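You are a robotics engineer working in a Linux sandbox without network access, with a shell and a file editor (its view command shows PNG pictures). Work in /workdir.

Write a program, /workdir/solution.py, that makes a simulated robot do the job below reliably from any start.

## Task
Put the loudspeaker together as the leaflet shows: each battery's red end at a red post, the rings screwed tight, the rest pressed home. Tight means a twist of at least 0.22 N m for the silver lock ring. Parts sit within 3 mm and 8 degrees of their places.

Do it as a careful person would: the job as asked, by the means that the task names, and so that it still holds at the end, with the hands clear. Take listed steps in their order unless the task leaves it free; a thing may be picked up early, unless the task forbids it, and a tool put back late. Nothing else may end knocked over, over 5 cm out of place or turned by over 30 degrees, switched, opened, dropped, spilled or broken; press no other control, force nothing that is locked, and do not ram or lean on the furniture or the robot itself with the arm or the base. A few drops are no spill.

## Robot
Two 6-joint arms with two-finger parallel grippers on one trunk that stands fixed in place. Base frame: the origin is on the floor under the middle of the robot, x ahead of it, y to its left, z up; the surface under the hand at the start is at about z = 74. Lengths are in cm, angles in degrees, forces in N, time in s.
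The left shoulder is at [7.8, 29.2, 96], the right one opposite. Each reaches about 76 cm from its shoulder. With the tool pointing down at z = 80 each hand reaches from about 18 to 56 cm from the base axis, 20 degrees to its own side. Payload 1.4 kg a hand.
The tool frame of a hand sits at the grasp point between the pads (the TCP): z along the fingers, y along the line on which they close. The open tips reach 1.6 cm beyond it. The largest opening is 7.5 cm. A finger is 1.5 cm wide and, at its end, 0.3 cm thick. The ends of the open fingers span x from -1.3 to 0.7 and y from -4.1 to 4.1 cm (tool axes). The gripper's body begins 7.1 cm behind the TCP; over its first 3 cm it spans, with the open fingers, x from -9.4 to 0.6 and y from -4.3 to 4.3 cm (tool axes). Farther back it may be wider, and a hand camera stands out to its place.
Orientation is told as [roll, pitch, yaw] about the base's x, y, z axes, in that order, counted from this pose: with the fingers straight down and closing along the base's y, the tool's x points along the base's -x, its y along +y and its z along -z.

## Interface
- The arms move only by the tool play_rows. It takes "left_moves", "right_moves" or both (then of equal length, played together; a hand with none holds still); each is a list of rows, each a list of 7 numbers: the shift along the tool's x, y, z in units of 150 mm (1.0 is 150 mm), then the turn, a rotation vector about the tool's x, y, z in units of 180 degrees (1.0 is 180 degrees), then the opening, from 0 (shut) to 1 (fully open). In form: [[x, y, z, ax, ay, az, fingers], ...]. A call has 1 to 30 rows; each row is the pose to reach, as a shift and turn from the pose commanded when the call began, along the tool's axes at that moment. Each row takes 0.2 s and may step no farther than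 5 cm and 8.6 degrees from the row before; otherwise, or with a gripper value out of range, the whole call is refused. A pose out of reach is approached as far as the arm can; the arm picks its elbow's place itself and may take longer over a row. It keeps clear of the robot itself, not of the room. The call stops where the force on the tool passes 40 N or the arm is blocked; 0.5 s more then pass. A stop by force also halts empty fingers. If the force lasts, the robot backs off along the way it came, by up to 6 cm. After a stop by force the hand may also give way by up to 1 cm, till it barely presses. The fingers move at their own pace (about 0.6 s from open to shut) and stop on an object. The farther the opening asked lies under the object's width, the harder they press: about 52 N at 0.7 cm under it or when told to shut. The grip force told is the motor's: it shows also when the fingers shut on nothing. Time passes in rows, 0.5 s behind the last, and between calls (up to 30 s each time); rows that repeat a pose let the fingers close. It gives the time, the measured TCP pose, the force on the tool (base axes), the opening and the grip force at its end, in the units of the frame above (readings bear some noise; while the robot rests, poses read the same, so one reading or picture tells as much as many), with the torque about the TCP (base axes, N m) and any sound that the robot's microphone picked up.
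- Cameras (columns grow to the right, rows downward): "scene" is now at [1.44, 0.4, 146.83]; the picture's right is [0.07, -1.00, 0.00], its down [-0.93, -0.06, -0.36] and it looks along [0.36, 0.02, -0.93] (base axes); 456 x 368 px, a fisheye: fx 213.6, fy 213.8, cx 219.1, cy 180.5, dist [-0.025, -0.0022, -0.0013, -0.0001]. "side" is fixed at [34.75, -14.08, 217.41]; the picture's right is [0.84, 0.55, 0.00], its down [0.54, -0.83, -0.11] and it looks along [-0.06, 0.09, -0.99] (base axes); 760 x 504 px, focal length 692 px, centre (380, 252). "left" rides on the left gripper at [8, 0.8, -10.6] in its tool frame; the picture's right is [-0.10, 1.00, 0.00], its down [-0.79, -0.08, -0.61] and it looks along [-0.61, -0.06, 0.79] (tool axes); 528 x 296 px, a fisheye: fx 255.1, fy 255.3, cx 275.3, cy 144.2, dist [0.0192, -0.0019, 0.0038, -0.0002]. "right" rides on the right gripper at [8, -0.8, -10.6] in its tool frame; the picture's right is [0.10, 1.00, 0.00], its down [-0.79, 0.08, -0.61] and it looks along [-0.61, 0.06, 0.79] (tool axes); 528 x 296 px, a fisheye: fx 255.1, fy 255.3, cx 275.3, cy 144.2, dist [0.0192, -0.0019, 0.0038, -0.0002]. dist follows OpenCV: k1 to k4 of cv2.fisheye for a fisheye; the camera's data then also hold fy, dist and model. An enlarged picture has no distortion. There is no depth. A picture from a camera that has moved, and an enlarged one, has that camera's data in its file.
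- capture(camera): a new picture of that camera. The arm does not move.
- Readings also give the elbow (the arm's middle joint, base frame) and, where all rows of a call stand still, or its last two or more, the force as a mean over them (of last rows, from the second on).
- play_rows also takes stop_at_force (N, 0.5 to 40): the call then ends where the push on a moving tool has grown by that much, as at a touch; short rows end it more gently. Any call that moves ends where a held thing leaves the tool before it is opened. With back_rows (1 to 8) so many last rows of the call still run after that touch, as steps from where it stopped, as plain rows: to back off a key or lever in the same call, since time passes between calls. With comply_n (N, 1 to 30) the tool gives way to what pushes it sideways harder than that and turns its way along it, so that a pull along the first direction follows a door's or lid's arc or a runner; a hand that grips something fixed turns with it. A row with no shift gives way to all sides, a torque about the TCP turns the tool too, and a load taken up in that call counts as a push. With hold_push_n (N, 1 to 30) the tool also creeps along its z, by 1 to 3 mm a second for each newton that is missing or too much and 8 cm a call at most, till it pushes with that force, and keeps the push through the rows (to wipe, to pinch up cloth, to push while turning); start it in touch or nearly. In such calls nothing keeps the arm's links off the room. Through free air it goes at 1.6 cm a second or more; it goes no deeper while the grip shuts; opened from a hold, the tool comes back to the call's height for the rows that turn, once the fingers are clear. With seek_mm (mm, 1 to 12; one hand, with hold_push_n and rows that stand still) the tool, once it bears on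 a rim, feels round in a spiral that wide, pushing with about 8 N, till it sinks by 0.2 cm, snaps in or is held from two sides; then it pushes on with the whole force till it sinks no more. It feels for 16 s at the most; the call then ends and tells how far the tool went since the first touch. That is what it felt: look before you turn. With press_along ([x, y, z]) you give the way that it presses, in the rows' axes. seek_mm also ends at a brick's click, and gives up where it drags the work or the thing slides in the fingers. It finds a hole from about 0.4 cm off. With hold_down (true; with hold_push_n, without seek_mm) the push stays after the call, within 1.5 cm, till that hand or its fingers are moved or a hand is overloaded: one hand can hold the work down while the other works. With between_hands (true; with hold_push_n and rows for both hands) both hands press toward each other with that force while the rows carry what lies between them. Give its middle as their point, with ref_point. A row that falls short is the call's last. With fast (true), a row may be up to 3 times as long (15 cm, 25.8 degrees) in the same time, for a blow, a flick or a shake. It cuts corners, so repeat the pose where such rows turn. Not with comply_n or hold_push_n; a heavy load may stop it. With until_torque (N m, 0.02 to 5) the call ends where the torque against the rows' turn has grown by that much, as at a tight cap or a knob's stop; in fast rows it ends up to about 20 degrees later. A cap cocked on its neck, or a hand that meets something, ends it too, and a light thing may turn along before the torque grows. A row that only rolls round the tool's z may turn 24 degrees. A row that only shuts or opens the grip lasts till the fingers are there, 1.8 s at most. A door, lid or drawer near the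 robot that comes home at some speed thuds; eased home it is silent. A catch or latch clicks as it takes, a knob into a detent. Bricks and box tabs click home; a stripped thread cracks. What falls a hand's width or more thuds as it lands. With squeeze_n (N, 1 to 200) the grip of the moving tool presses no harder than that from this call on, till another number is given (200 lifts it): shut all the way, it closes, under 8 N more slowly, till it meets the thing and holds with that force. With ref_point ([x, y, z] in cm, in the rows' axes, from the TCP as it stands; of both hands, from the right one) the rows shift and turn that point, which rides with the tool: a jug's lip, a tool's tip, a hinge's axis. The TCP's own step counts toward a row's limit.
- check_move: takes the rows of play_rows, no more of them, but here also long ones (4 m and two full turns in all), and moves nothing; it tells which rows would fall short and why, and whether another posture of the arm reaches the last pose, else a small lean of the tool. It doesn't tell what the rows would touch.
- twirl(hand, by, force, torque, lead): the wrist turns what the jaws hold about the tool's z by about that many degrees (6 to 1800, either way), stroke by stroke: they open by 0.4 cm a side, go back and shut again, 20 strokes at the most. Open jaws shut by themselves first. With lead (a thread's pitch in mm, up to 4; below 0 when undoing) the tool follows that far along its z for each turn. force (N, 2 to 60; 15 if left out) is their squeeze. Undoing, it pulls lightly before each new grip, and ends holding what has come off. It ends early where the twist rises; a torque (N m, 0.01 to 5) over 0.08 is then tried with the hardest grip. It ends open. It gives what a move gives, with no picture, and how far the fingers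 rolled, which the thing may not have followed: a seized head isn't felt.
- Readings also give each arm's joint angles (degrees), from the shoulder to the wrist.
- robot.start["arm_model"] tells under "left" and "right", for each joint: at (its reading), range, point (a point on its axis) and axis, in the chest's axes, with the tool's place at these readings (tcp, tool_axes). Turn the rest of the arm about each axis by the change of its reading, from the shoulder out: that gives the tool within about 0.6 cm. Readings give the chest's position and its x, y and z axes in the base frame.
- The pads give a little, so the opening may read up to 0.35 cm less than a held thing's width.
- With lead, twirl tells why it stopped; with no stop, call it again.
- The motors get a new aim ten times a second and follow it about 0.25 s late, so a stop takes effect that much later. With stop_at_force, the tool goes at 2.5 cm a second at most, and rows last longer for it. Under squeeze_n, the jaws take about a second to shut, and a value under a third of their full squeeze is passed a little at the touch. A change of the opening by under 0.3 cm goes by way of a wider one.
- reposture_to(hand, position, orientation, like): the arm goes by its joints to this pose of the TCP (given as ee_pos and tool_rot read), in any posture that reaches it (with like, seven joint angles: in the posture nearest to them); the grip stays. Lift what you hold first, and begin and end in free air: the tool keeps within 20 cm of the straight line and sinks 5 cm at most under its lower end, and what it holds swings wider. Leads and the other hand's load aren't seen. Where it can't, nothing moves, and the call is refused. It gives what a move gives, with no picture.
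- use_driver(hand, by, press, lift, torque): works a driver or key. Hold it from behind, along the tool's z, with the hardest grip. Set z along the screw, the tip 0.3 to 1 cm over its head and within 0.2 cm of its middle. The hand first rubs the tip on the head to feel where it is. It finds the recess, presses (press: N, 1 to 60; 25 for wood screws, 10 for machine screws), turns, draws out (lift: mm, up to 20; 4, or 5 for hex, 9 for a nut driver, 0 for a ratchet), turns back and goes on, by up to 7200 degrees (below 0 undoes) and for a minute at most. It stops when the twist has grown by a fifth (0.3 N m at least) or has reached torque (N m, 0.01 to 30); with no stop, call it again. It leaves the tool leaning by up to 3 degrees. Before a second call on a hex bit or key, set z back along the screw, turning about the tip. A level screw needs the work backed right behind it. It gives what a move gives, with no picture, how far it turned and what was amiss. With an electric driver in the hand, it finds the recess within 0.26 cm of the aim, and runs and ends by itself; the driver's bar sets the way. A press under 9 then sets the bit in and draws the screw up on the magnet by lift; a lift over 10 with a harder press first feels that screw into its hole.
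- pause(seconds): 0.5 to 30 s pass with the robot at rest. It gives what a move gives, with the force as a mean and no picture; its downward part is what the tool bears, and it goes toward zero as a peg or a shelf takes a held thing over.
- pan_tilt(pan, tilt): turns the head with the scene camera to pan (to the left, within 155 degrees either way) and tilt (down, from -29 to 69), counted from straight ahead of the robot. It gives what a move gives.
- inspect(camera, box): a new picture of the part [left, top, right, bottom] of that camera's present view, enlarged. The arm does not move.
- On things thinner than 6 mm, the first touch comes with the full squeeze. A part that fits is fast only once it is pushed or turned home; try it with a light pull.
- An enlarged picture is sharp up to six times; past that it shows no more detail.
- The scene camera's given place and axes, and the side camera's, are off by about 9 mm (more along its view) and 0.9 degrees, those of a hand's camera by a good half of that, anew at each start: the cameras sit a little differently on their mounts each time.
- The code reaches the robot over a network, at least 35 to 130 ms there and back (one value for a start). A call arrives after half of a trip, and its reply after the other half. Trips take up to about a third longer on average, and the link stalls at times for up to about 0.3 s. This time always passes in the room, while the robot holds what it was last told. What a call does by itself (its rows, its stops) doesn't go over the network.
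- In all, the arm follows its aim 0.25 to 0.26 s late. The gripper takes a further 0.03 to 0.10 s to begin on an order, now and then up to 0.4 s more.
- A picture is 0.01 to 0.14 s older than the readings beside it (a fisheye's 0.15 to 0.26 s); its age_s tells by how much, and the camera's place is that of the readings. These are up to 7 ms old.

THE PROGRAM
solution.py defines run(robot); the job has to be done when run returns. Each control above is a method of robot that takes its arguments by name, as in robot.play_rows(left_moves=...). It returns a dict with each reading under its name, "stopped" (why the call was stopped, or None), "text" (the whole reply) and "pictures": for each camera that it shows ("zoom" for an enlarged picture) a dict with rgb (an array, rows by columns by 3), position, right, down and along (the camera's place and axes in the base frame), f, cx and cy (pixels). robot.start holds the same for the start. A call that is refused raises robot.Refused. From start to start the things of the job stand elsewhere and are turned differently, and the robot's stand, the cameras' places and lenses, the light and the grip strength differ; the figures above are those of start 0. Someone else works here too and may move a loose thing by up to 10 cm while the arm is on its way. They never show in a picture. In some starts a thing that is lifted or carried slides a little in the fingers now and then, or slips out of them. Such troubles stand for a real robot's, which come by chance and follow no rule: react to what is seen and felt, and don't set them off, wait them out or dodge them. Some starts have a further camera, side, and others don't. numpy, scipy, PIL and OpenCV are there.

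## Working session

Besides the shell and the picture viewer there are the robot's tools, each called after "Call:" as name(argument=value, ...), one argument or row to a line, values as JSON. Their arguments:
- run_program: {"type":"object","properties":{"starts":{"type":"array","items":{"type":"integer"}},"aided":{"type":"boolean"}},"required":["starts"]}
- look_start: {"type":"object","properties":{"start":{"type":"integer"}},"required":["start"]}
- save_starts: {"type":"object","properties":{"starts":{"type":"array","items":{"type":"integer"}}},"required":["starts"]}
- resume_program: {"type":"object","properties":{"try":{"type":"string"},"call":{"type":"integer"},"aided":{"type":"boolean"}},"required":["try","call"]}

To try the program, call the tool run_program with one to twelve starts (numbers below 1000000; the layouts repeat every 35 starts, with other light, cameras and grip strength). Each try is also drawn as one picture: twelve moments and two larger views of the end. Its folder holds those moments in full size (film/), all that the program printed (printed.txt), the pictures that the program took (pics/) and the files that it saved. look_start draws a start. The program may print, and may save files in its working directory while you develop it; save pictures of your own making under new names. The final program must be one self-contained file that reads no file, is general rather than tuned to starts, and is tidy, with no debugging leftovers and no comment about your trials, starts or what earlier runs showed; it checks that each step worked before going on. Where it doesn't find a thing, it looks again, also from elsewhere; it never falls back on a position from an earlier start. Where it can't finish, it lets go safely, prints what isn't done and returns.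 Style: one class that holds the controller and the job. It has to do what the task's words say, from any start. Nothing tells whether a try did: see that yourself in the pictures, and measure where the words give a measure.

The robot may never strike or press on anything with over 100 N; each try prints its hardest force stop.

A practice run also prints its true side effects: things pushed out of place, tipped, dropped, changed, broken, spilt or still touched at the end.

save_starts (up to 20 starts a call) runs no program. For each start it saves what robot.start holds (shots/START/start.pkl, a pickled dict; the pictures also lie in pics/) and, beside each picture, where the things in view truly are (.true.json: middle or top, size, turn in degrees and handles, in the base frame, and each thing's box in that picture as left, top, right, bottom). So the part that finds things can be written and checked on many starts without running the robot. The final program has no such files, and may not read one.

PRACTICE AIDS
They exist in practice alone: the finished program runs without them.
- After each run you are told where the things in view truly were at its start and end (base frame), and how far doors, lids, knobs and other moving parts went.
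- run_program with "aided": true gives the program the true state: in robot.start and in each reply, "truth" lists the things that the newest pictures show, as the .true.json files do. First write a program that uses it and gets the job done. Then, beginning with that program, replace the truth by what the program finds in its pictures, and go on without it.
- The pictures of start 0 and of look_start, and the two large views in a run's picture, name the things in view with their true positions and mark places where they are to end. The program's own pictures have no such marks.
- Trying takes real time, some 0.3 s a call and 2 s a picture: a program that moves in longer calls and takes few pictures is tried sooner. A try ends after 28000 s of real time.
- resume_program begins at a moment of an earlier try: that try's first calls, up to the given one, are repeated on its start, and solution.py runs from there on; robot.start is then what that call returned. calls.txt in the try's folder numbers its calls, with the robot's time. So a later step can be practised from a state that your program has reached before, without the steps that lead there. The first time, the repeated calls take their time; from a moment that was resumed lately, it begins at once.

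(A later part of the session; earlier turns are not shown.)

```bash
cd /workdir && cat src/00*.py src/10_geometry.py src/20_vision.py
```

```text
"""Assembles the portable loudspeaker with two arms, guided by the head and hand cameras.

Lengths are in cm and angles in degrees.  A pose is a 4 x 4 matrix.
"""
from functools import lru_cache
from types import SimpleNamespace as Record

import cv2
import numpy as np
from scipy import ndimage
from scipy.optimize import least_squares
from scipy.spatial.transform import Rotation

X, Y, Z = np.eye(3)


# ---------------------------------------------------------------- poses

def turn(axis, degrees):
    """The pose that turns about an axis through the origin."""
    return twist(np.r_[0, 0, 0, unit(axis) * np.radians(degrees)])


def twist(six):
    """The pose of a shift and a rotation vector (radians)."""
    pose = np.eye(4)
    pose[:3, :3] = cv2.Rodrigues(np.array(six[3:], float))[0]
    pose[:3, 3] = six[:3]
    return pose


def untwist(pose):
    return np.r_[pose[:3, 3], Rotation.from_matrix(pose[:3, :3]).as_rotvec()]


def shift(*vector):
    pose = np.eye(4)
    pose[:3, 3] = np.ravel(vector)
    return pose


def inverse(pose):
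    back = np.eye(4)
    back[:3, :3] = pose[:3, :3].T
    back[:3, 3] = -pose[:3, 3] @ pose[:3, :3]
    return back


def apply(pose, points):
    return np.asarray(points, float) @ pose[:3, :3].T + pose[:3, 3]


def placed(pose, point):
    """The same orientation at another point."""
    return shift(np.asarray(point) - pose[:3, 3]) @ pose


def unit(vectors):
    vectors = np.asarray(vectors, float)
    return vectors / (np.linalg.norm(vectors, axis=-1, keepdims=True) + 1e-12)


def length(vector):
    return float(np.linalg.norm(vector))


def angle(a, b):
    return float(np.degrees(np.arccos(np.clip(unit(a) @ unit(b), -1, 1))))


def swing(a, b):
    """The least rotation that takes direction a to direction b."""
    axis = np.cross(a, b)
    if length(axis) < 1e-9:
        axis = np.cross(a, X if abs(unit(a)[0]) < 0.9 else Y)
    return turn(axis, angle(a, b))


def heading(vector):
    return float(np.degrees(np.arctan2(vector[1], vector[0])))


def wrap(degrees):
    return (degrees + 180) % 360 - 180


def apart(a, b):
    """Distance and angle between two poses."""
    six = untwist(inverse(a) @ b)
    return length(six[:3]), np.degrees(length(six[3:]))


def between(a, b, share):
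    return a @ twist(untwist(inverse(a) @ b) * share)


def thinned(points, gap):
    """One of the points from each cell of a grid."""
    _, first = np.unique(np.floor(points / gap) @ [1, 1e4, 1e8], return_index=True)
    return points[first]


def motion_about(point, six):
    """The pose that turns about a point and shifts it."""
    return shift(point + six[:3]) @ twist(np.r_[0, 0, 0, six[3:]]) @ shift(-point)


def motion_between(pivot, before, after):
    """Shift of a body's pivot and its turn, in outer axes."""
    return np.r_[apply(after, pivot) - apply(before, pivot), untwist(after @ inverse(before))[3:]]


def covariance(shifts, turns):
    return np.diag(np.r_[np.broadcast_to(shifts, 3), np.radians(np.broadcast_to(turns, 3))] ** 2)


# ---------------------------------------------------------------- solid models

VOXEL = 0.05
AIR, DARK, LIGHT, TEAL, BLUE, PURPLE, RED, ORANGE, YELLOW = range(9)


def lathe(colour, profile, at=(0, 0), core=(0, 0)):
    """A solid whose (radius, z) profile runs round a point or a core rectangle. AIR cuts away."""
    return Record(colour=colour, profile=np.array(profile, float), at=np.array(at, float),
                  core=np.array(core, float))


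def rod(colour, radius, low, high, at=(0, 0), bevel=0.0, core=(0, 0)):
    top = [(radius, high - bevel), (radius - bevel, high)] if bevel else [(radius, high)]
    return lathe(colour, [(radius, low)] + top, at, core)


def block(colour, size, low, high, at=(0, 0), corner=0.02, bevel=0.0):
    return rod(colour, corner, low, high, at, bevel, np.array(size) / 2 - corner)


def outline(solid):
    """Mesh edges of one solid: ends, the normals of the two faces, and whether it is a crease."""
    steps = 12 if solid.profile[:, 0].max() > 0.7 else 5 if solid.profile[:, 0].max() > 0.1 else 1
    corners = [(1, 1), (-1, 1), (-1, -1), (1, -1)]
    count = steps + 1 if solid.core.any() else steps
    bearing = np.concatenate([(k + np.arange(count) / steps) * np.pi / 2 for k in range(4)])
    hub = solid.at + np.repeat(corners, count, axis=0) * solid.core
    radius, z = solid.profile.T
    grid = np.empty((len(bearing), len(z), 3))
    grid[..., :2] = hub[:, None] + np.c_[np.cos(bearing), np.sin(bearing)][:, None] * radius[:, None]
    grid[..., 2] = z
    slope = np.vstack([(1, 0), unit(np.diff(solid.profile, axis=0)), (-1, 0)])
    middle = (bearing + np.r_[bearing[1:], 2 * np.pi]) / 2
    face = np.empty((len(bearing), len(slope), 3))
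    face[..., :2] = np.c_[np.cos(middle), np.sin(middle)][:, None] * slope[:, 1:]
    face[..., 2] = -slope[:, 0]
    if solid.colour == AIR:
        face = -face
    rings = grid, np.roll(grid, -1, 0), face[:, :-1], face[:, 1:]
    ribs = grid[:, :-1], grid[:, 1:], face[:, 1:-1], np.roll(face, 1, 0)[:, 1:-1]
    start, end, one, other = (np.vstack([a.reshape(-1, 3), b.reshape(-1, 3)]) for a, b in zip(rings, ribs))
    return start, end, one, other, np.sum(one * other, 1) < 0.85


def build_shape(solids, spacing=0.12, frame=np.eye(4)):
    """Voxels, edge samples and surface points of solids that are given in `frame`."""
    start, end, one, other, crease = map(np.concatenate, zip(*map(outline, solids)))
    low = start.min(0) - 0.3
    voxels = np.zeros(np.ceil((start.max(0) + 0.3 - low) / VOXEL).astype(int), np.uint8)
    x, y, z = (low[k] + (np.arange(voxels.shape[k]) + 0.5) * VOXEL for k in range(3))
    for solid in solids:
        dx = np.abs(x - solid.at[0])[:, None] - solid.core[0]
        dy = np.abs(y - solid.at[1])[None, :] - solid.core[1]
        distance = np.hypot(dx.clip(0), dy.clip(0)) + np.maximum(dx, dy).clip(None, 0)
        radius = np.interp(z, solid.profile[:, 1], solid.profile[:, 0], -99, -99)
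        for k in np.flatnonzero(radius > -99):
            voxels[distance <= radius[k], k] = solid.colour
    shape = Record(voxels=voxels, into=shift(-low) @ inverse(frame))

    span = np.linalg.norm(end - start, axis=1)
    counts = np.ceil(span / spacing).astype(int)
    edge = np.repeat(np.arange(len(span)), counts)
    share = np.concatenate([(np.arange(n) + 0.5) / n for n in counts if n])[:, None]
    points = apply(frame, start[edge] * (1 - share) + end[edge] * share)
    around = unit(np.argwhere(np.ones((4, 4, 4))) - 1.5)
    free = colours_at(shape, points[:, None] + 0.1 * around) == AIR
    keep = (free.mean(1) > 0.1) & (free.mean(1) < 0.95)
    rotation = frame[:3, :3].T
    shape.edge, shape.share = edge[keep], share[keep]
    shape.points = points[keep]
    shape.clear = shape.points + 0.07 * unit(free[keep] @ around)
    shape.tangents = unit(end - start)[shape.edge] @ rotation
    shape.faces = one[shape.edge] @ rotation, other[shape.edge] @ rotation
    shape.crease = crease[shape.edge]
    shape.weights = (span / counts.clip(1))[shape.edge]

    skin = (np.argwhere((voxels > 0) & ~ndimage.binary_erosion(voxels > 0)) + 0.5) * VOXEL
    shape.skin, shape.specks = (apply(inverse(shape.into), thinned(skin, gap)) for gap in (0.1, 0.35))
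    shape.low, shape.high = shape.points.min(0), shape.points.max(0)
    shape.middle, shape.radius = (shape.low + shape.high) / 2, length(shape.high - shape.low) / 2
    return shape


def colours_at(shape, points):
    cell = (apply(shape.into, points) / VOXEL).astype(np.int32)
    size = shape.voxels.shape
    return shape.voxels[tuple(cell[..., k].clip(0, size[k] - 1) for k in range(3))]


def cast(shape, origins, directions):
    """The colour that each ray (in the shape's frame) meets first; AIR where it meets nothing."""
    ends = (np.array([shape.low - 0.1, shape.high + 0.1])[:, None] - origins) / (directions + 1e-9)
    near, far = ends.min(0).max(1).clip(0), ends.max(0).min(1)
    found = np.zeros(len(directions), np.uint8)
    rays = np.flatnonzero(far > near)
    origins = np.broadcast_to(origins, directions.shape)
    while len(rays):
        depth = near[rays, None] + np.arange(16) * 0.08
        met = colours_at(shape, origins[rays, None] + depth[..., None] * directions[rays, None])
        found[rays] = met[np.arange(len(rays)), (met > 0).argmax(1)]
        near[rays] += 16 * 0.08
        rays = rays[(found[rays] == AIR) & (near[rays] < far[rays])]
    return found


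def visible_edges(bodies, eye, screens=()):
    """Edge samples (points, tangents, lengths, indices) of (shape, pose) bodies seen from `eye`."""
    seen = []
    for shape, pose in bodies:
        sight = apply(inverse(pose), eye) - shape.points
        one, other = (np.sum(sight * face, 1) > 0 for face in shape.faces)
        index = np.flatnonzero((one != other) | (shape.crease & one))
        for screen, place in [(shape, pose)] + [b for b in [*bodies, *screens] if b[1] is not pose]:
            local = apply(inverse(place) @ pose, shape.clear[index])
            index = index[cast(screen, local, unit(apply(inverse(place), eye) - local)) == AIR]
        seen.append((apply(pose, shape.points[index]), shape.tangents[index] @ pose[:3, :3].T,
                     shape.weights[index], index))
    return tuple(map(np.concatenate, zip(*seen)))


# ---------------------------------------------------------------- fitting models to pictures

def edge_source(bodies, screens=()):
    """A function that gives the visible edges for an eye, worked out anew only when the eye has moved."""
    known = []

    def edges_at(eye):
        if not known or length(eye - known[0]) > 0.02 * length(eye - apply(bodies[0][1], bodies[0][0].middle)):
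            known[:] = eye, visible_edges(bodies, eye, screens)
        return known[1]
    return edges_at


def make_view(rgb, f, centre, pose):
    """A pinhole picture; `pose` has the picture's right, down and along as its axes."""
    return Record(image=rgb.astype(np.float32), f=f, centre=np.array(centre, float), pose=pose,
                  usable=np.ones(rgb.shape[:2], np.float32))


def view_of(picture):
    pose = shift(picture['position'])
    pose[:3, :3] = Rotation.from_matrix(np.c_[picture['right'], picture['down'], picture['along']]).as_matrix()
    return make_view(picture['rgb'], picture['f'], (picture['cx'] - 0.5, picture['cy'] - 0.5), pose)


def seen_from(view, pose):
    """The same picture with another camera pose and a mask of its own."""
    return Record(**{**vars(view), 'pose': pose, 'usable': view.usable.copy()})


def zoom_box(lens, direction, half_angle, least):
    """The part of a fisheye's picture that lies round a direction given in the camera's axes."""
    size = np.array(lens['rgb'].shape[1::-1])
    middle = [lens['cx'], lens['cy']] + lens['f'] * np.radians(angle(direction, Z)) * unit(direction[:2])
    half = np.minimum(max(lens['f'] * half_angle, least / 2), size / 2)
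    middle = middle.clip(half, size - half)
    return [int(edge) for edge in (*(middle - half), *(middle + half))]


def project(view, points):
    local = apply(inverse(view.pose), points)
    return view.f * local[..., :2] / local[..., 2:].clip(0.5) + view.centre


def sight_lines(view, pixels):
    flat = (np.asarray(pixels, float) - view.centre) / view.f
    return unit(np.concatenate([flat, np.ones_like(flat[..., :1])], -1) @ view.pose[:3, :3].T)


def sample(image, pixels, outside=None):
    """Bilinear samples at a 2-d array of pixels."""
    border = cv2.BORDER_REPLICATE if outside is None else cv2.BORDER_CONSTANT
    return cv2.remap(image, pixels.astype(np.float32), None, cv2.INTER_LINEAR, borderMode=border,
                     borderValue=outside or 0)


def contrast_image(view, blur):
    """Colours on a scale on which edges between dark faces count as much as those between light ones."""
    logs = np.log(cv2.GaussianBlur(view.image, (0, 0), blur) + 40)
    grey = logs.mean(2, keepdims=True)
    return grey + 1.6 * (logs - grey)


def project_edges(view, edges):
    """The usable edge samples with their pixels and normals in the picture."""
    points, tangents, weights, _ = edges
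    pixels = project(view, points)
    along = project(view, points + 0.01 * tangents) - pixels
    keep = sample(view.usable, pixels[None], 0)[0] > 0.99 if len(points) else np.zeros(0, bool)
    return keep, pixels[keep], unit(along[keep])[:, ::-1] * [1, -1], weights[keep]


def nearest_edges(image, pixels, normals, reach):
    """Offset (px) and contrast of the likeliest picture edge along each normal."""
    steps = np.arange(-np.ceil(2 * reach) - 2, np.ceil(2 * reach) + 2.1, 0.5)
    lines = pixels[:, None] + steps[:, None] * normals[:, None]
    aside = normals[:, None, ::-1] * [1.5, -1.5]
    colours = sum(sample(image, lines + k * aside) for k in (-1, 0, 1)) / 3
    slope = np.linalg.norm(colours[:, 2:] - colours[:, :-2], axis=2)
    before, here, after, steps = slope[:, :-2], slope[:, 1:-1], slope[:, 2:], steps[2:-2]
    merit = ((here >= before) & (here > after)) * here / (here + 0.08) * np.exp(-0.5 * (steps / reach) ** 2)
    best = np.arange(len(pixels)), merit.argmax(1)
    before, here, after = before[best], here[best], after[best]
    offset = steps[best[1]] + 0.25 * ((after - before) / (2 * here - before - after + 1e-6)).clip(-1, 1)
    return offset, here * (merit[best] > 0)


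def fit_pose(view, edges_at, pose, spread, reach=0.15, pivot=(0, 0, 0), prior=None):
    """Moves a model till its edges lie on the picture's.

    `edges_at(eye)` gives the edge samples in the model's frame, `spread` the covariance of `prior`
    (shifts and turns about `pivot`, in the view's outer axes) and `reach` how far `pose` may be off.
    The result tells the pose, the share of the edges that were found and the information matrix.
    """
    prior = pose if prior is None else prior
    stiffness = np.linalg.inv(spread)
    scale = view.f / length(apply(pose, pivot) - view.pose[:3, 3])
    result = Record(pose=pose, support=0.0, merit=0.0, seen=0.0, information=0 * stiffness)
    reaches = np.geomspace(max(reach * scale, 2.0), 1.0, 4)
    for reach in np.r_[reaches, 1.0]:
        image = contrast_image(view, max(0.7, reach / 4))
        points, tangents, weights, index = edges_at(apply(inverse(pose), view.pose[:3, 3]))
        for _ in range(3):
            edges = apply(pose, points), tangents @ pose[:3, :3].T, weights, index
            keep, pixels, normals, lengths = project_edges(view, edges)
            if keep.sum() < 12:
                return result
            offset, contrast = nearest_edges(image, pixels, normals, reach)
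            spots, centre = edges[0][keep], apply(pose, pivot)
            local = apply(inverse(view.pose), spots)
            pull = np.c_[normals, -np.sum(normals * local[:, :2], 1) / local[:, 2]] * view.f / local[:, 2:]
            pull = pull @ view.pose[:3, :3].T
            jacobian = np.c_[pull, np.cross(spots - centre, pull)]
            strength = contrast ** 2 / (contrast ** 2 + 0.04 ** 2)
            drift = motion_between(pivot, prior, pose)
            step = np.zeros(6)
            for _ in range(4):
                agree = 1 / (1 + ((offset - jacobian @ step) / (0.7 * reach)) ** 2)
                weighted = jacobian.T * (lengths * strength * agree ** 2 * 3 / reach ** 2)
                step = np.linalg.solve(weighted @ jacobian + stiffness, weighted @ offset - stiffness @ drift)
            pose = motion_about(centre, step) @ pose
    support = float(strength / (1 + (offset / 1.5) ** 4) @ lengths / lengths.sum())
    return Record(pose=pose, support=support, merit=support - 0.05 * np.log(1 + drift @ stiffness @ drift / 6),
                  seen=float(lengths.sum()), information=weighted @ jacobian)


def look_at(view, point, radius, step):
    """The view turned to face `point` and resampled to `step` cm a pixel there."""
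    line = point - view.pose[:3, 3]
    pose = placed(swing(view.pose[:3, 2], line) @ view.pose, view.pose[:3, 3])
    half = int(radius / step)
    patch = make_view(np.zeros((2 * half + 1,) * 2 + (3,)), length(line) / step, (half, half), pose)
    grid = np.stack(np.meshgrid(*[np.arange(2 * half + 1)] * 2), -1)
    pixels = project(view, pose[:3, 3] + 10 * sight_lines(patch, grid))
    patch.image = sample(cv2.GaussianBlur(view.image, (0, 0), max(0.3, 0.4 * view.f / patch.f)), pixels)
    patch.usable = sample(view.usable, pixels, 0)
    return patch


def edge_maps(patch):
    """How strongly each pixel looks like an edge, for eight directions of the normal."""
    image = contrast_image(patch, 0.7)
    dx, dy = (cv2.Sobel(image, cv2.CV_32F, k, 1 - k) / 8 for k in (1, 0))
    maps = []
    for bearing in np.arange(8) * np.pi / 8:
        across = np.linalg.norm(dx * np.cos(bearing) + dy * np.sin(bearing), axis=2)
        along = np.linalg.norm(dy * np.cos(bearing) - dx * np.sin(bearing), axis=2)
        slope = (across - 0.7 * along).clip(0)
        slope = cv2.GaussianBlur(slope / (slope + 0.05), (0, 0), 0.6)
        maps.append(np.where(patch.usable > 0.99, slope - 0.6 * cv2.blur(slope, (9, 9)), 0.1))
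    return np.array(maps, np.float32)


def slide(maps, layers, pixels, weights, margin):
    """The weighted sum of maps[layer] under a set of pixels, for every shift up to `margin`."""
    padded = np.pad(maps, [(0, 0), (margin, margin), (margin, margin)])
    total = np.zeros((2 * margin + 1,) * 2, np.float32)
    pixels = np.rint(pixels).astype(int).clip(0, maps.shape[1] - 1)
    for layer, (x, y), weight in zip(layers, pixels, weights.astype(np.float32)):
        total += weight * padded[layer, y:y + 2 * margin + 1, x:x + 2 * margin + 1]
    return total


def slide_edges(patch, maps, edges, margin):
    """Mean edge response of a model for every shift of its picture."""
    points, tangents, weights, _ = edges
    skip = len(points) // 500 + 1
    pixels = project(patch, points[::skip])
    along = project(patch, points[::skip] + 0.01 * tangents[::skip]) - pixels
    layers = np.rint(np.arctan2(-along[:, 0], along[:, 1]) * 8 / np.pi).astype(int) % 8
    return slide(maps, layers, pixels, weights[::skip] / weights[::skip].sum(), margin)


def moved_edges(edges_at, pose, eye):
    points, tangents, weights, index = edges_at(apply(inverse(pose), eye))
    return apply(pose, points), tangents @ pose[:3, :3].T, weights, index


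def search_pose(view, edges_at, poses, pivot, radius, doubt, step):
    """The best of some poses, each also swung about the camera by up to `doubt` cm at the pivot."""
    eye = view.pose[:3, 3]
    patch = look_at(view, apply(poses[0], pivot), radius + doubt, step)
    maps, margin = edge_maps(patch), int(doubt / step)
    found = []
    for pose in poses:
        scores = slide_edges(patch, maps, moved_edges(edges_at, pose, eye), margin)
        row, column = np.unravel_index(scores.argmax(), scores.shape)
        line = sight_lines(patch, patch.centre + [column - margin, row - margin])
        found.append((scores.max(), shift(eye) @ swing(patch.pose[:3, 2], line) @ shift(-eye) @ pose))
    return [pose for _, pose in sorted(found, key=lambda item: -item[0])]cat: 'src/00*.py': No such file or directory
```

```bash
cd /workdir && cat src/25_gripper.py src/28_arm.py src/30_parts.py
```

```text
# ---------------------------------------------------------------- the gripper's shape

FINGER_OUTLINE = np.array([(0.65, 2.03, -4.21), (0.64, 0.755, -1.14), (0.62, 0.283, 1.55), (0.62, 0.13, 1.62),
                           (0.54, 0.01, 1.616), (-0.47, 0.006, 1.593), (-1.745, 0.007, 0.18), (-4.4, 0.185, -2.75)])
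FINGER_SECTIONS = [(1.62, -0.47, 0.63, 0.3), (-1.14, -2.95, 0.65, 0.76), (-5.6, -7.0, 0.7, 2.65)]


def finger_edges(opening):
    """Edge samples of the fingers' outline as the hand's camera sees it."""
    points, tangents = [], []
    for side in (1, -1):
        corners = (FINGER_OUTLINE + [0, opening / 2, 0]) * [1, side, 1]
        for a, b in zip(corners, corners[1:]):
            count = int(length(b - a) / 0.12) + 2
            points.append(a + (np.arange(count)[:, None] + 0.5) / count * (b - a))
            tangents.append(np.tile(unit(b - a), (count, 1)))
    points = np.vstack(points)
    return points, np.vstack(tangents), np.full(len(points), 0.12), np.arange(len(points))


def box_corners(xs, ys, zs):
    return np.array([(x, y, z) for x in xs for y in ys for z in zs], float)


def gripper_pieces(opening):
    """Convex pieces, as corners in the tool frame: two tips, two finger roots and the slide."""
    pieces = []
    for sections in zip(FINGER_SECTIONS, FINGER_SECTIONS[1:]):
        for side in (1, -1):
            pieces.append(np.vstack([box_corners((back, front), side * (opening / 2 + np.array([0, thick])), [z])
                                     for z, back, front, thick in sections]))
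    half = max(4.6, opening / 2 + 2.8)
    return pieces + [box_corners((-9.4, 0.9), (-half, half), (-5.5, -9.5))]


def mask_convex(view, pieces, margin):
    """Marks what convex pieces cover, and `margin` pixels round them, as unusable."""
    for corners in pieces:
        hull = cv2.convexHull(project(view, corners).clip(-9000, 9000).astype(np.int32))
        cv2.fillConvexPoly(view.usable, hull, 0)
        cv2.polylines(view.usable, [hull], True, 0, 2 * margin + 1)


CAMERA_BOX = box_corners((6.6, 9.4), (-2.1, 2.1), (-9.2, -12.2))


def filled(corners, gap):
    """Points on the sides of a box with eight corners, about `gap` apart."""
    grid = corners.reshape(2, 2, 2, 3)
    counts = [int(np.linalg.norm(np.diff(grid, axis=k), axis=-1).max() / gap) + 2 for k in range(3)]
    blends = [np.c_[np.linspace(1, 0, n), np.linspace(0, 1, n)] for n in counts]
    points = np.einsum('ai,bj,ck,ijkd->abcd', *blends, grid)
    side = np.ones(counts, bool)
    side[1:-1, 1:-1, 1:-1] = False
    return points[side]


@lru_cache(None)
def gripper_points(narrow, wide):
    """Points on the fingertips and on the rest of the hand while the jaws move between two openings."""
    tips, rest = [], [filled(gripper_pieces(wide)[-1], 2.0), filled(CAMERA_BOX, 1.5),
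                      filled(box_corners((-8, -0.5), (-3.5, 3.5), (-10, -21)), 3.6),
                      np.linspace((1, 0, -11), (6.5, 0, -11), 5)]
    for side in (1, -1):
        for z in np.arange(1.62, -5.6, -0.3):
            back, front, thick = (np.interp(-z, *np.array(FINGER_SECTIONS).T[[0, k]] * [[-1], [1]]) for k in (1, 2, 3))
            xs = np.linspace(back, front, 4 if z > 1.5 else 3)
            if z > -1.2:
                tips += [(x, side * (wide / 2 + thick), z) for x in xs]
                tips += [(x, side * narrow / 2, z) for x in (xs if z > 1.5 else (back, front))]
            elif round(z / 0.3) % 2:
                rest.append([(x, side * y, z) for x in xs for y in (narrow / 2, wide / 2 + thick)])
    return np.array(tips), np.vstack(rest)


def depth_in_finger(points):
    """How far points lie inside the outline of a finger's face."""
    x, z = points[..., 0], points[..., 2]
    return np.minimum(np.minimum(0.63 - x, 1.6 - z), 0.744 * (x + 0.47) + 0.668 * (1.6 - z))


# ---------------------------------------------------------------- the arms

SIDES = {'left': 1, 'right': -1}
TOOL_DOWN = np.diag([-1.0, 1, -1, 1])
WRIST = np.array([-4.4, 0, -16.63])
LINKS = [((6, 0, 96), Z), ((2, 0, 0), Y), ((0, 0, 26.4), Y), ((24.5, 0, 6), Y), ((0, 0, -7.4), X), ((0, 0, 0), Z)]
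JOINT_LOW = np.array([-100, -80, -68, -176, -86, -116])
JOINT_HIGH = np.array([100, 110, 80, -4, 86, 116])


def joint_frames(hand, joints):
    """The frame behind each joint, and last the tool's."""
    pose, frames = shift(0, 30 * SIDES[hand], 0), []
    for (link, axis), joint in zip(LINKS, joints):
        pose = pose @ twist(np.r_[link, axis * np.radians(joint)])
        frames.append(pose)
    return frames + [pose @ TOOL_DOWN @ shift(-WRIST)]


def forward(hand, joints):
    return joint_frames(hand, joints)[-1]


def solve_joints(hand, tools):
    """Joint angles for a tool pose or a stack of them; the elbow reads too straight where out of reach."""
    wrist = tools[..., :3, 3] + tools[..., :3, :3] @ WRIST - [6, 30 * SIDES[hand], 96]
    pan = np.arctan2(wrist[..., 1], wrist[..., 0])
    axes, cos, sin = tools[..., :3, :3] * [-1, 1, -1], np.cos(pan)[..., None], np.sin(pan)[..., None]
    out, across = cos * axes[..., 0, :] + sin * axes[..., 1, :], cos * axes[..., 1, :] - sin * axes[..., 0, :]
    pitch = np.arctan2(out[..., 2], axes[..., 2, 2])
    roll, spin = -np.arcsin(across[..., 2].clip(-1, 1)), np.arctan2(across[..., 0], across[..., 1])
    x = np.hypot(wrist[..., 0], wrist[..., 1]) - 2 + 7.4 * np.sin(pitch)
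    z = wrist[..., 2] + 7.4 * np.cos(pitch)
    upper, fore = 26.4, np.hypot(24.5, 6)
    bend = np.arccos(((x * x + z * z - upper ** 2 - fore ** 2) / (2 * upper * fore)).clip(-1, 1))
    shoulder = np.arctan2(x, z) - np.arctan2(fore * np.sin(bend), upper + fore * np.cos(bend))
    elbow = bend - np.arctan2(24.5, 6)
    return np.degrees(np.stack([pan, shoulder, elbow, pitch - shoulder - elbow, roll, spin], -1))


def tool_attitude(yaw, tilt, roll=0.0):
    """The tool facing `yaw`, its fingers swung forward by `tilt` from straight down."""
    return turn(Z, yaw) @ turn(Y, -tilt) @ turn(X, roll) @ TOOL_DOWN


# What is unknown about an arm: joint offsets, sag under its weight, the place of its base, and a
# remainder (shift and turn of the tool) that holds only near the present posture.
OFFSET, SAG, BASE, REMAINDER = slice(0, 6), slice(6, 12), slice(12, 15), slice(15, 21)
ERROR_SPREAD = np.r_[1.5, 1.5, 2, 3, 3, 3, 0, 0.5, 0.5, 1, 1, 0.5, 1.2, 1.2, 0.4, [0.16] * 3, [0.008] * 3]
STIFFNESS = np.radians([80, 80, 80, 10, 10, 10])
RUN_UP = np.array([0.3, 0.85, 0.6, 0.65, 0.65, 0.65])


def burden(joints):
    """The weight that each joint bears, in rough shares."""
    shoulder, elbow, pitch = np.radians(np.cumsum(joints[1:4]))
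    roll, spin = np.radians(joints[4:])
    return np.array([0, np.sin(shoulder), np.cos(elbow), -np.sin(pitch), -np.sin(roll) * np.cos(pitch),
                     np.sin(pitch) * np.sin(spin)])


def friction(joints):
    """How far each joint trails its command."""
    return np.array([0.28, 0.6, 0.5, 0.55, 0.5, 0.5]) + np.array([0, 1.0, 0.25, 0, 0, 0]) * np.abs(burden(joints))


def joint_errors(arm, joints):
    return arm.errors[OFFSET] + arm.errors[SAG] * burden(joints)


def true_joints(arm):
    return arm.joints + joint_errors(arm, arm.joints)


def true_tool(arm):
    tool = shift(arm.errors[BASE]) @ forward(arm.name, true_joints(arm))
    return motion_about(tool[:3, 3], arm.errors[REMAINDER]) @ tool


def true_joints_for(arm, tool):
    return solve_joints(arm.name, shift(-arm.errors[BASE]) @ motion_about(tool[:3, 3], -arm.errors[REMAINDER]) @ tool)


def read_joints_for(arm, tool):
    true = true_joints_for(arm, tool)
    return true - joint_errors(arm, true - joint_errors(arm, true - arm.errors[OFFSET]))


def swung_up(arm, tool, height):
    """The pose from which the shoulder alone lowers the tool by `height` to `tool`."""
    motion = jacobian(arm.name, true_joints_for(arm, tool), tool[:3, 3] - arm.errors[BASE])[:, 1]
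    return motion_about(tool[:3, 3], motion * height / motion[2]) @ tool


def jacobian(hand, joints, point):
    """Shift of a point on the tool (cm) and the tool's turn for each radian of each joint."""
    frames = joint_frames(hand, joints)
    axes = [frame[:3, :3] @ axis for frame, (_, axis) in zip(frames, LINKS)]
    return np.array([np.r_[np.cross(axis, point - frame[:3, 3]), axis] for frame, axis in zip(frames, axes)]).T


def joint_effects(arm, point):
    return np.radians(jacobian(arm.name, true_joints(arm), point - arm.errors[BASE]))


def error_effects(arm, point):
    """How each of an arm's errors shifts and turns the hand about a point."""
    per_degree = joint_effects(arm, point)
    remainder = np.eye(6)
    remainder[:3, 3:] = np.cross(np.eye(3), point - true_tool(arm)[:3, 3]).T
    return np.hstack([per_degree, per_degree * burden(arm.joints), np.eye(6, 3), remainder])


def fewest_joints(effects, miss):
    """Joint steps that remove most of a miss (in tolerances), leaving coarse or needless joints alone."""
    scatter = np.array([0.05, 0.15, 0.15, 0.08, 0.08, 0.08])
    best = np.inf, None
    for choice in range(1, 64):
        used = (choice >> np.arange(6)) % 2 == 1
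        step = np.zeros(6)
        step[used] = np.linalg.solve(effects[:, used].T @ effects[:, used] + 0.15 * np.eye(used.sum()),
                                     effects[:, used].T @ miss)
        cost = length(miss - effects @ step) ** 2 + length(effects * scatter * used) ** 2 * 0.5
        best = min(best, (cost + 0.15 * step @ step + 0.03 * used.sum(), step), key=lambda item: item[0])
    return best[1]


# ---------------------------------------------------------------- the kit

TABLE, MAT = 74.0, 75.1
BAY, COLLAR, DECK = 6.62, 7.1, 3.6
PINS = [(2.47, 9.97), (2.47, -9.97)]
PEGS = [(1.71, 1.8), (0.61, -1.8)]
SHAFT, PORT, TWEETER_HOLES = (-1.4, 0), (1.4, 0), [(0, 2.75), (0, -2.75)]


def case_solids():
    solids = [block(DARK, (5.97, 24.52), 0, 0.38, corner=0.5), block(DARK, (5.97, 21), 0.38, 2.38, corner=0.5),
              block(AIR, (5.44, 20.47), 0.38, 2.38, corner=0.24)]
    for side, pin, peg in zip((1, -1), PINS, PEGS):
        bay = (0, side * BAY)
        solids += [block(DARK, (3.53, 0.33), 0.38, 2.84, (0, side * 11.4)),
                   block(DARK, (2.52, 7.08), 0.38, 1.02, bay), block(AIR, (2.02, 6.58), 0.38, 1.02, bay),
                   block(DARK, (4.02, 0.54), 0.38, 0.78, (0, side * 1.8)), rod(LIGHT, 0.24, 0.78, 1.5, peg, 0.1),
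                   rod(DARK, 0.5, 0.38, 2.38, pin), rod(DARK, 0.195, 2.38, 3.02, pin, 0.1)]
        for end in (1, -1):
            solids += [block(LIGHT, (1.2, 0.22), 1.02, 1.89, (0, side * BAY + end * 3.4)),
                       block(LIGHT, (0.586, 2.775), 0, 0.325, (end * 3.353, side * 11.458)),
                       block(LIGHT, (2.2, 0.586), 0, 0.325, (end * 1.96, side * 12.553))]
    return solids


def baffle_solids():
    solids = [lathe(TEAL, [(0.48, 0), (0.55, 0.07), (0.55, 1.13), (0.48, 1.2)], core=(2.45, 9.95))]
    for at in (0, COLLAR), (0, -COLLAR):
        solids += [rod(TEAL, 2.366, 1.2, 2.0, at, 0.07), lathe(AIR, [(2.12, 0), (2.12, 1.93), (2.19, 2.001)], at)]
    for radius, places in (0.8, TWEETER_HOLES + [PORT]), (0.324, [SHAFT]), (0.23, PINS):
        solids += [lathe(AIR, [(radius, 0), (radius, 1.13), (radius + 0.07, 1.201)], at) for at in places]
    return solids


def board_solids():
    return [block(BLUE, (4.4, 5.0), 0, 0.16, corner=0.285), *(rod(AIR, 0.25, 0, 0.16, at) for at in PEGS),
            block(LIGHT, (1.38, 1.38), 0.16, 1.39, SHAFT), rod(LIGHT, 0.293, 1.39, 4.0, SHAFT, 0.08),
            rod(LIGHT, 0.32, 0.16, 0.91, (-0.5, 1.8)), rod(LIGHT, 0.32, 0.16, 0.91, (-1.4, 1.8)),
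            block(DARK, (0.98, 0.98), 0.16, 0.23, (0.5, 0))]


SOLIDS = {
    'case': case_solids(),
    'battery': [lathe(PURPLE, [(0.82, 0), (0.9, 0.08), (0.9, 5.2)]), rod(RED, 0.9, 5.2, 6.5, bevel=0.08)],
    'board': board_solids(),
    'baffle': baffle_solids(),
    'woofer': [lathe(LIGHT, [(1.17, 0), (1.25, 0.08), (1.25, 0.8)]),
               lathe(DARK, [(1.33, 0.8), (2.1, 1.65), (2.1, 1.97), (2.35, 1.971), (2.35, 2.53), (2.28, 2.6)]),
               rod(AIR, 1.97, 2.41, 2.6), rod(YELLOW, 1.59, 2.3, 2.41)],
    'ring': [rod(LIGHT, 2.8, 0, 1.9, bevel=0.07),
             lathe(AIR, [(2.53, 0), (2.53, 1.3), (2.14, 1.301), (2.14, 1.54), (2.41, 1.541), (2.41, 1.9)])],
    'grille': [lathe(DARK, [(2.27, 0), (2.35, 0.08), (2.35, 0.9), (2.25, 1.0)])],
    'tweeter': [lathe(DARK, [(0.7, 0), (0.8, 0.1), (0.8, 1.0)]), rod(ORANGE, 1.15, 1.0, 1.9, bevel=0.08),
                rod(DARK, 0.743, 1.8, 1.9)],
    'tube': [lathe(LIGHT, [(0.72, 0), (0.8, 0.08), (0.8, 1.42), (1.0, 1.421), (1.0, 2.2)]),
             lathe(AIR, [(0.59, 0), (0.59, 2.04), (0.75, 2.201)])],
    'knob': [rod(YELLOW, 0.88, 0, 1.5, bevel=0.1), rod(AIR, 0.32, 0, 1.1)],
    'bumper': [block(ORANGE, (5.8, 1.6), 0, 3.2, corner=0.42), block(AIR, (3.7, 0.45), 0, 2.6)],
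}


@lru_cache(None)
def shape_of(kind):
    return build_shape(SOLIDS[kind], 0.2 if kind in ('case', 'baffle') else 0.1)


def hold(width, centre, reach, closing=Y, bearings=(0,), cost=0.0):
    """Two opposite patches that the pads can pinch; `reach` is their half size, across and along."""
    frames = [shift(centre) @ turn(Z, bearing) @ swing(Y, closing) for bearing in bearings]
    return Record(width=width, frames=frames, reach=reach, cost=cost)


def part(seats, entry, holds, spins=36, rests=(0, 180), let_go=0.0, push=18.0, presses=()):
    """`entry` and `let_go` are heights over the seat: where the part first meets the kit and from where it
    may be pushed home after release.  `rests` are the tilts at which it can lie, `spins` its symmetry."""
    return Record(seats=seats, entry=entry, holds=holds, rests=rests, let_go=let_go, push=push, presses=presses,
                  spins=np.array([turn(Z, 360 * k / spins) for k in range(spins)]))


def press(point, opening=0.0, closing=None):
    """A place where the two fingertips push a part home, and the line they must then lie on, if any."""
    return Record(point=np.array(point, float), opening=opening, closing=closing)


ALL_ROUND, BOTH_WAYS = range(0, 360, 15), (0, 180)
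PARTS = {
    'battery': part([shift(0, y, 1.3) @ turn(X, 90) @ shift(0, 0, -3.25) for y in (BAY, -BAY)], 1.4,
                    [hold(1.8, (0, 0, 3.25), (0, 1.2)), hold(6.5, (0, 0, 3.25), (0.5, 0.5), Z, BOTH_WAYS, 3)],
                    rests=(90,), let_go=0.8, presses=[press((0, 0.83, 3.25), 0.7, X)]),
    'board': part([shift(0, 0, 0.8)], 0.75, [hold(0.59, (*SHAFT, 2.8), (0, 1.1), bearings=ALL_ROUND)],
                  spins=1, rests=(0,)),
    'baffle': part([shift(0, 0, 2.4)], 2.4,
                   [hold(4.73, (0, y, 1.6), (0, 0.33), bearings=ALL_ROUND, cost=1) for y in (COLLAR, -COLLAR)]
                   + [hold(6.0, (0, 0, 0.6), (0.8, 0.5), bearings=(90, 270))], spins=1, rests=(0,),
                   presses=[press((0.8, y, 1.2)) for y in (4.1, -4.1)]),
    'woofer': part([shift(0, y, 2.43) for y in (COLLAR, -COLLAR)], 1.0,
                   [hold(4.7, (0, 0, 2.26), (0, 0.28)), hold(2.5, (0, 0, 0.42), (0, 0.35), cost=2)],
                   rests=(0, 59, 180), let_go=0.25, presses=[press((0, 0, 2.6), 4.0)]),
    'ring': part([shift(0, y, 3.72) for y in (COLLAR, -COLLAR)], 1.35, [hold(5.6, (0, 0, 0.95), (0, 0.85))]),
    'grille': part([shift(0, y, 5.26) for y in (COLLAR, -COLLAR)], 0.4, [hold(4.7, (0, 0, 0.5), (0, 0.4))],
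                   presses=[press((0, 0, 1.0), 2.0)]),
    'tweeter': part([shift(*at, DECK - 1.0) for at in TWEETER_HOLES], 1.0,
                    [hold(2.3, (0, 0, 1.42), (0, 0.4)), hold(1.9, (0, 0, 0.95), (0.5, 0.5), Z, BOTH_WAYS, 2)],
                    rests=(0, 70, 180), let_go=0.5, presses=[press((0, 0, 1.9), 1.5)]),
    'tube': part([shift(*PORT, DECK - 1.42)], 1.42,
                 [hold(2.0, (0, 0, 1.8), (0, 0.38)), hold(2.2, (0, 0, 1.1), (0.55, 0.55), Z, BOTH_WAYS, 2)],
                 rests=(0, 81, 180), let_go=0.8, presses=[press((0, 0, 2.2), 1.45)]),
    'knob': part([shift(*SHAFT, 3.75)], 1.05,
                 [hold(1.76, (0, 0, 0.72), (0, 0.65)), hold(1.5, (0, 0, 0.75), (0.5, 0.5), Z, BOTH_WAYS, 2)],
                 rests=(0, 90, 180), let_go=0.5, presses=[press((0, 0, 1.5), 0.3)]),
    'bumper': part([shift(0, y, 0.4) for y in (11.4, -11.4)], 2.45,
                   [hold(1.6, (0, 0, 1.6), (2.4, 1.5)), hold(5.8, (0, 0, 1.6), (0.4, 1.5), X, cost=0.5),
                    hold(3.2, (0, 0, 1.6), (2.4, 0.7), Z, BOTH_WAYS, 1)],
                   spins=2, rests=(0, 90, 180), let_go=1.5, presses=[press((0, 0, 3.2))]),
}
```

```bash
cd /workdir && cat src/35_planning.py src/60_handling.py
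```

```text
# ---------------------------------------------------------------- heights and clearance

CELL = 0.125
MAP_CORNER, MAP_SIZE = np.array([0.0, -70.0]), (760, 1120)
MARGINS = (0.04, 0.15, 0.3, 0.6, 1.2, 2.4)
CROWDING = (np.inf, 3.0, 1.0, 0.4, 0.15, 0.0)


def cells_of(points):
    cell = ((points[..., :2] - MAP_CORNER) / CELL).astype(np.int32)
    return cell[..., 0].clip(0, MAP_SIZE[0] - 1), cell[..., 1].clip(0, MAP_SIZE[1] - 1)


def widened(heights, radius):
    size = 2 * int(round(radius / CELL)) + 1
    return cv2.dilate(heights, cv2.getStructuringElement(cv2.MORPH_ELLIPSE, (size, size)))


def relief(ground, things):
    """Height maps of the ground with the things on it, one for each margin of safety."""
    sure, loose = ground.copy(), np.zeros_like(ground)
    for thing in things:
        points = apply(thing.pose, shape_of(thing.kind).skin)
        np.maximum.at(sure if thing.seated else loose, cells_of(points), points[:, 2])
    heights = np.maximum(sure, widened(loose, 0.25))
    return np.array([widened(heights, margin) + np.float32(margin) for margin in MARGINS])


def gaps(heights, tools, points):
    """The least height of points, carried by each of a stack of tool poses, over a height map."""
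    spots = np.einsum('nij,pj->npi', tools[:, :3, :3].astype(np.float32), points.astype(np.float32), optimize=True)
    spots += tools[:, None, :3, 3].astype(np.float32)
    return (spots[..., 2] - heights[cells_of(spots)]).min(1)


def crowding_cost(maps, tools, narrow, wide):
    """How close the hand comes to anything at each pose; infinite where it would touch."""
    cost = np.zeros(len(tools))
    for points, spare in zip(gripper_points(round(narrow, 1), round(wide, 1)), (0, 2)):
        near = np.flatnonzero(np.isfinite(cost))
        for level in range(4 - spare // 2, -1, -1):
            near = near[gaps(maps[level + spare], tools[near], points) < 0] if len(near) else near
            cost[near] += CROWDING[level]
    return cost


def posture_cost(arm, tools):
    """How awkward each tool pose is for an arm; infinite where it is out of reach."""
    true = solve_joints(arm.name, shift(-arm.errors[BASE]) @ tools)
    read = true - arm.errors[OFFSET]
    room = np.minimum(read - JOINT_LOW, JOINT_HIGH - read)
    room[..., 2] = np.minimum(room[..., 2], true[..., 2] - JOINT_LOW[2])
    cost = np.sum((1 - room / [12, 12, 35, 12, 12, 25]).clip(0) ** 2 * [2, 2, 4, 2, 2, 2], -1)
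    lean = np.degrees(np.arcsin(-tools[..., 2, 0].clip(-1, 1)))
    cost += ((lean - 12) / 22) ** 2 + (tools[..., 2, 1] / 0.3) ** 2
    wrist = tools[..., :3, 3] + tools[..., :3, :3] @ WRIST
    camera = tools[..., :3, 3] + tools[..., :3, :3] @ CAMERA_BOX.mean(0)
    cramped = (np.minimum(camera[..., 0], wrist[..., 0] - 3) < 11) | (tools[..., 2, 2] > -0.5)
    return np.where((room.min(-1) < 2) | cramped, np.inf, cost)


def way_out(tools):
    """The direction in which the jaws leave a thing: as nearly upward as their faces allow."""
    closing = tools[..., :3, 1]
    return unit(Z - closing * closing[..., 2:])


def stance_cost(arm, maps, tools, width, spare):
    """The cost of working at each tool pose with the jaws `spare` wider than a thing."""
    above = tools.copy()
    above[:, :3, 3] += 2.5 * way_out(tools)
    cost = np.maximum(posture_cost(arm, tools), posture_cost(arm, above))
    able = np.flatnonzero(np.isfinite(cost))
    cost[able] += crowding_cost(maps, tools[able], width, min(width + spare, 7.5))
    return cost


# ---------------------------------------------------------------- grasps

FINGERTIP = np.array([0.45, 0, 1.6])
PRESS_ATTITUDES = np.array([tool_attitude(yaw, tilt, roll) for yaw in range(-120, 121, 10)
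                            for tilt in range(0, 56, 5) for roll in (0, -8, 8, -16, 16, -24, 24)])


@lru_cache(None)
def grasps_of(kind):
    """Ways to hold a part: tool poses in its frame, with their widths and costs."""
    specks = shape_of(kind).specks
    tools, widths, costs = [], [], []
    for pinch in PARTS[kind].holds:
        across, along = pinch.reach
        patch = np.array([(x, 0, z) for x in np.linspace(-across, across, 15 if across else 1)
                          for z in np.linspace(-along, along, 15)])
        for swung in range(-180, 180, 6 if len(pinch.frames) < 3 else 9):
            attitude = turn(Y, swung) @ TOOL_DOWN
            for tool, cost in pinches(attitude, patch, pinch.reach):
                for frame in pinch.frames:
                    local = apply(inverse(frame @ tool), specks)
                    beside = np.abs(local[:, 1]) - pinch.width / 2
                    if not np.any((beside > 0.08) & (beside < 2) & (depth_in_finger(local) > -0.15)):
                        tools.append(frame @ tool)
                        widths.append(pinch.width)
                        costs.append(cost + pinch.cost)
    return Record(tools=np.array(tools), widths=np.array(widths), costs=np.array(costs))


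def pinches(attitude, patch, reach):
    """Places of the tool, at one attitude, at which the pads cover enough of a patch."""
    found = {}
    for down in (Z, -Z, X, -X):
        ahead = -down @ attitude[:3, 2]
        if ahead < 0.55:
            continue
        aside = np.cross(Y, down)
        tip = attitude[:3, :3] @ [0.05 - 0.45 * down @ attitude[:3, 0], 0, 1.6]
        half, broad = np.abs(down)[[0, 2]] @ reach, np.abs(aside)[[0, 2]] @ reach
        for offset in (0,) if broad < 1 else (0, broad - 0.6, 0.6 - broad):
            for depth in (0.3, 0.45, 0.6, 0.8, 1.1, 1.5):
                tool = shift(down * (half - depth) + aside * offset - tip) @ attitude
                local = apply(inverse(tool), patch)
                inside = depth_in_finger(local) * (local[:, 0] > -1.0)
                if inside.max() > 0.15 and depth < 2 * half + 0.85:
                    span = length(np.ptp(local[inside > 0.05], axis=0))
                    cost = 0.12 / inside.max() ** 2 * 0.5 + 0.5 / (span + 0.1) + 0.2 * abs(offset)
                    found[depth, offset, tuple(down)] = tool, cost
    return found.values()

    # ------------------------------------------------------------ choosing grasps

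    def stances(self, arm, kind, pose, chosen, spare, lifts=(0,)):
        """For some grasps of a part at a pose: the least cost, and the part's spun pose that has it."""
        grasps, spins = grasps_of(kind), PARTS[kind].spins
        poses = np.array([shift(0, 0, lift) @ pose @ spin for lift in lifts for spin in spins])
        costs = np.full((len(chosen), len(poses)), np.inf)
        downward = poses[:, 2, :3] @ grasps.tools[chosen, :3, 2].T < -0.5
        level = np.abs(poses[:, 2, :3] @ grasps.tools[chosen, :3, 1].T) < 0.6
        for width in np.unique(grasps.widths[chosen]):
            rows, columns = np.nonzero((downward & level).T & (grasps.widths[chosen] == width)[:, None])
            if len(rows):
                costs[rows, columns] = stance_cost(arm, self.maps, poses[columns] @ grasps.tools[chosen[rows]], width, spare)
        costs += np.repeat(np.array(lifts) * 2 + (np.array(lifts) > 0), len(spins))
        return costs.min(1), poses[costs.argmin(1)]

    def direct_plan(self, arm, thing, seat):
        """The cheapest grasp with which an arm can both pick a part up and put it in its seat."""
        grasps, spec = grasps_of(thing.kind), PARTS[thing.kind]
        chosen = np.flatnonzero(((seat @ spec.spins)[:, 2, :3] @ grasps.tools[:, :3, 2].T).min(0) < -0.55)
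        picking, picks = self.stances(arm, thing.kind, thing.pose, chosen, 1.2)
        able = np.isfinite(picking)
        if not able.any():
            return Record(cost=np.inf)
        chosen, picking, picks = chosen[able], picking[able], picks[able]
        placing, places = self.stances(arm, thing.kind, seat, chosen, 0.4, np.unique(np.linspace(0, spec.let_go, 4)))
        total = picking + 1.5 * placing + 1.5 * grasps.costs[chosen]
        best = total.argmin()
        return Record(cost=total[best], arm=arm, grasp=grasps.tools[chosen[best]], width=grasps.widths[chosen[best]],
                      pick=inverse(thing.pose) @ picks[best], place=places[best], seat=seat,
                      parts=(picking[best], placing[best], grasps.costs[chosen[best]]))

    # ------------------------------------------------------------ picking up

    def pick(self, thing, plan):
        arm = plan.arm
        self.engage(arm)
        self.remap()
        arm.opening = min(plan.width + 2.0, 7.5)
        tool = thing.pose @ plan.pick @ plan.grasp
        self.travel(arm, self.raised(arm, tool, 5.0))
        if not self.fix_on_thing(arm, thing, thing.guesses):
            raise Setback(f'the {thing.kind} is not where it was')
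        self.remap(without=thing)
        plan = self.direct_plan(arm, thing, plan.seat)
        if not np.isfinite(plan.cost):
            raise Setback(f'the {thing.kind} cannot be gripped as it lies')
        tool = thing.pose @ plan.pick @ plan.grasp
        arm.opening = min(plan.width + 1.2, 7.5)
        self.travel(arm, shift(2.4 * way_out(tool)) @ tool)
        if not self.fix_on_thing(arm, thing):
            raise Setback(f'the {thing.kind} is not where it was')
        tool = thing.pose @ plan.pick @ plan.grasp
        self.follow(arm, self.line(arm, shift(1.5 * way_out(tool)) @ tool, 3.0))
        self.settle(arm, tool, 0.12, 0.07, 2.0)
        thing.grip = inverse(true_tool(arm)) @ thing.pose @ plan.pick
        self.set_jaws(arm, plan.width + 0.4, plan.width + 0.4, plan.width, 0.0, 0.0, 0.0)
        arm.held = thing
        thing.grip = shift(0, -(thing.grip @ plan.grasp)[1, 3], 0) @ thing.grip
        self.follow(arm, self.line(arm, shift(2.5 * way_out(tool)) @ tool, 4.0), rest=1)
        return plan

    # ------------------------------------------------------------ putting in

    def observe(self, arm, seat):
        """Measures the held part and the kit in one picture."""
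        thing, shape = arm.held, shape_of(arm.held.kind)
        point = (apply(seat, shape.middle) + apply(true_tool(arm) @ thing.grip, shape.middle)) / 2
        view = self.hand_view(arm, point, 12.0)
        if not self.fix_in_hand(arm, view):
            raise Setback(f'the {thing.kind} is not in the hand')
        if not self.fix_on_kit(arm, view, apply(seat, shape.middle)):
            raise Setback('the case is not recognised')
        return motion_between(shape.middle, seat, true_tool(arm) @ thing.grip)

    def insert(self, plan):
        arm, thing = plan.arm, plan.arm.held
        spec, shape = PARTS[thing.kind], shape_of(thing.kind)
        lift = plan.place[2, 3] - plan.seat[2, 3]
        seat = shift(0, 0, -lift) @ plan.place
        foot = apply(inverse(seat), apply(seat, shape.middle) * [1, 1, 0] + apply(seat, shape.skin)[:, 2].min() * Z)

        def tool_at(height):
            return shift(0, 0, height) @ seat @ inverse(thing.grip)

        self.travel(arm, self.raised(arm, tool_at(spec.entry), 1.8))
        self.observe(arm, seat)
        for attempt in range(4):
            for _ in range(3):
                hover = swung_up(arm, tool_at(spec.entry), 0.35)
                self.settle(arm, hover, 0.04, 0.15, min(1.5, 6 / shape.radius), apply(thing.grip, foot))
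                before = apply(true_tool(arm) @ thing.grip, foot)
                self.observe(arm, seat)
                if length((apply(true_tool(arm) @ thing.grip, foot) - before) * [1, 1, 0.4]) < 0.07:
                    break
            self.lower(arm, 0.9)
            self.observe(arm, seat)
            for force in (3, 5, 8, 12, 16, 20):
                height, off = self.bear(arm, tool_at(0), force, apply(thing.grip, foot))
                if off > 0.6 or (lift and height < lift + 0.1) or (force >= 8 and height > spec.entry - 0.2):
                    break
            self.ease(arm)
            if self.observe(arm, seat)[2] < spec.entry - 0.25:
                break
            self.follow(arm, self.line(arm, tool_at(spec.entry + 1.0), 3.0))
        return seat

    def release(self, arm, width):
        thing = arm.held
        thing.pose, thing.grip, arm.held = true_tool(arm) @ thing.grip, None, None
        self.set_jaws(arm, width + 0.5)
        tool = true_tool(arm)
        self.follow(arm, self.line(arm, shift(2.5 * way_out(tool)) @ tool, 3.0), rest=1)

    # ------------------------------------------------------------ pressing home

    def press_plan(self, arm, pose, spot):
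        """The easiest pose in which the fingertips of an arm rest on a spot of a part."""
        tools = PRESS_ATTITUDES.copy()
        if spot.closing is not None:
            tools = tools[np.abs(tools[:, :3, 1] @ pose[:3, :3] @ spot.closing) > 0.96]
        tools[:, :3, 3] = apply(pose, spot.point) - tools[:, :3, :3] @ FINGERTIP
        costs = stance_cost(arm, self.maps, tools, spot.opening, 0) + np.abs(tools[:, 2, 1]) * 10 * min(spot.opening, 1)
        return Record(cost=costs.min(), arm=arm, tool=tools[costs.argmin()])

    def press_home(self, thing, seat, spot, arms):
        self.remap(without=thing)
        plan = min((self.press_plan(arm, seat, spot) for arm in arms), key=lambda plan: plan.cost)
        if not np.isfinite(plan.cost):
            raise Setback(f'the {thing.kind} cannot be pressed')
        self.remap()
        arm, point = plan.arm, apply(seat, spot.point)
        proud = max(middle_of(thing)[2] - apply(seat, shape_of(thing.kind).middle)[2], 0)
        arm.opening = spot.opening
        self.travel(arm, shift(0, 0, proud + 1.5) @ plan.tool)
        self.fix_on_kit(arm, self.hand_view(arm, point, 12), point)
        self.settle(arm, swung_up(arm, shift(0, 0, proud) @ plan.tool, 0.5), 0.08, 0.25, 3, FINGERTIP)
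        self.lower(arm, 1.1)
        for force in (3, 6, 10, 14, 18, 22, 26):
            height, off = self.bear(arm, plan.tool, force, FINGERTIP)
            if off > 0.6:
                break
        self.ease(arm)
        self.bear(arm, plan.tool, 2, FINGERTIP)
        self.follow(arm, self.line(arm, shift(0, 0, 2.5) @ plan.tool, 4.0))
```

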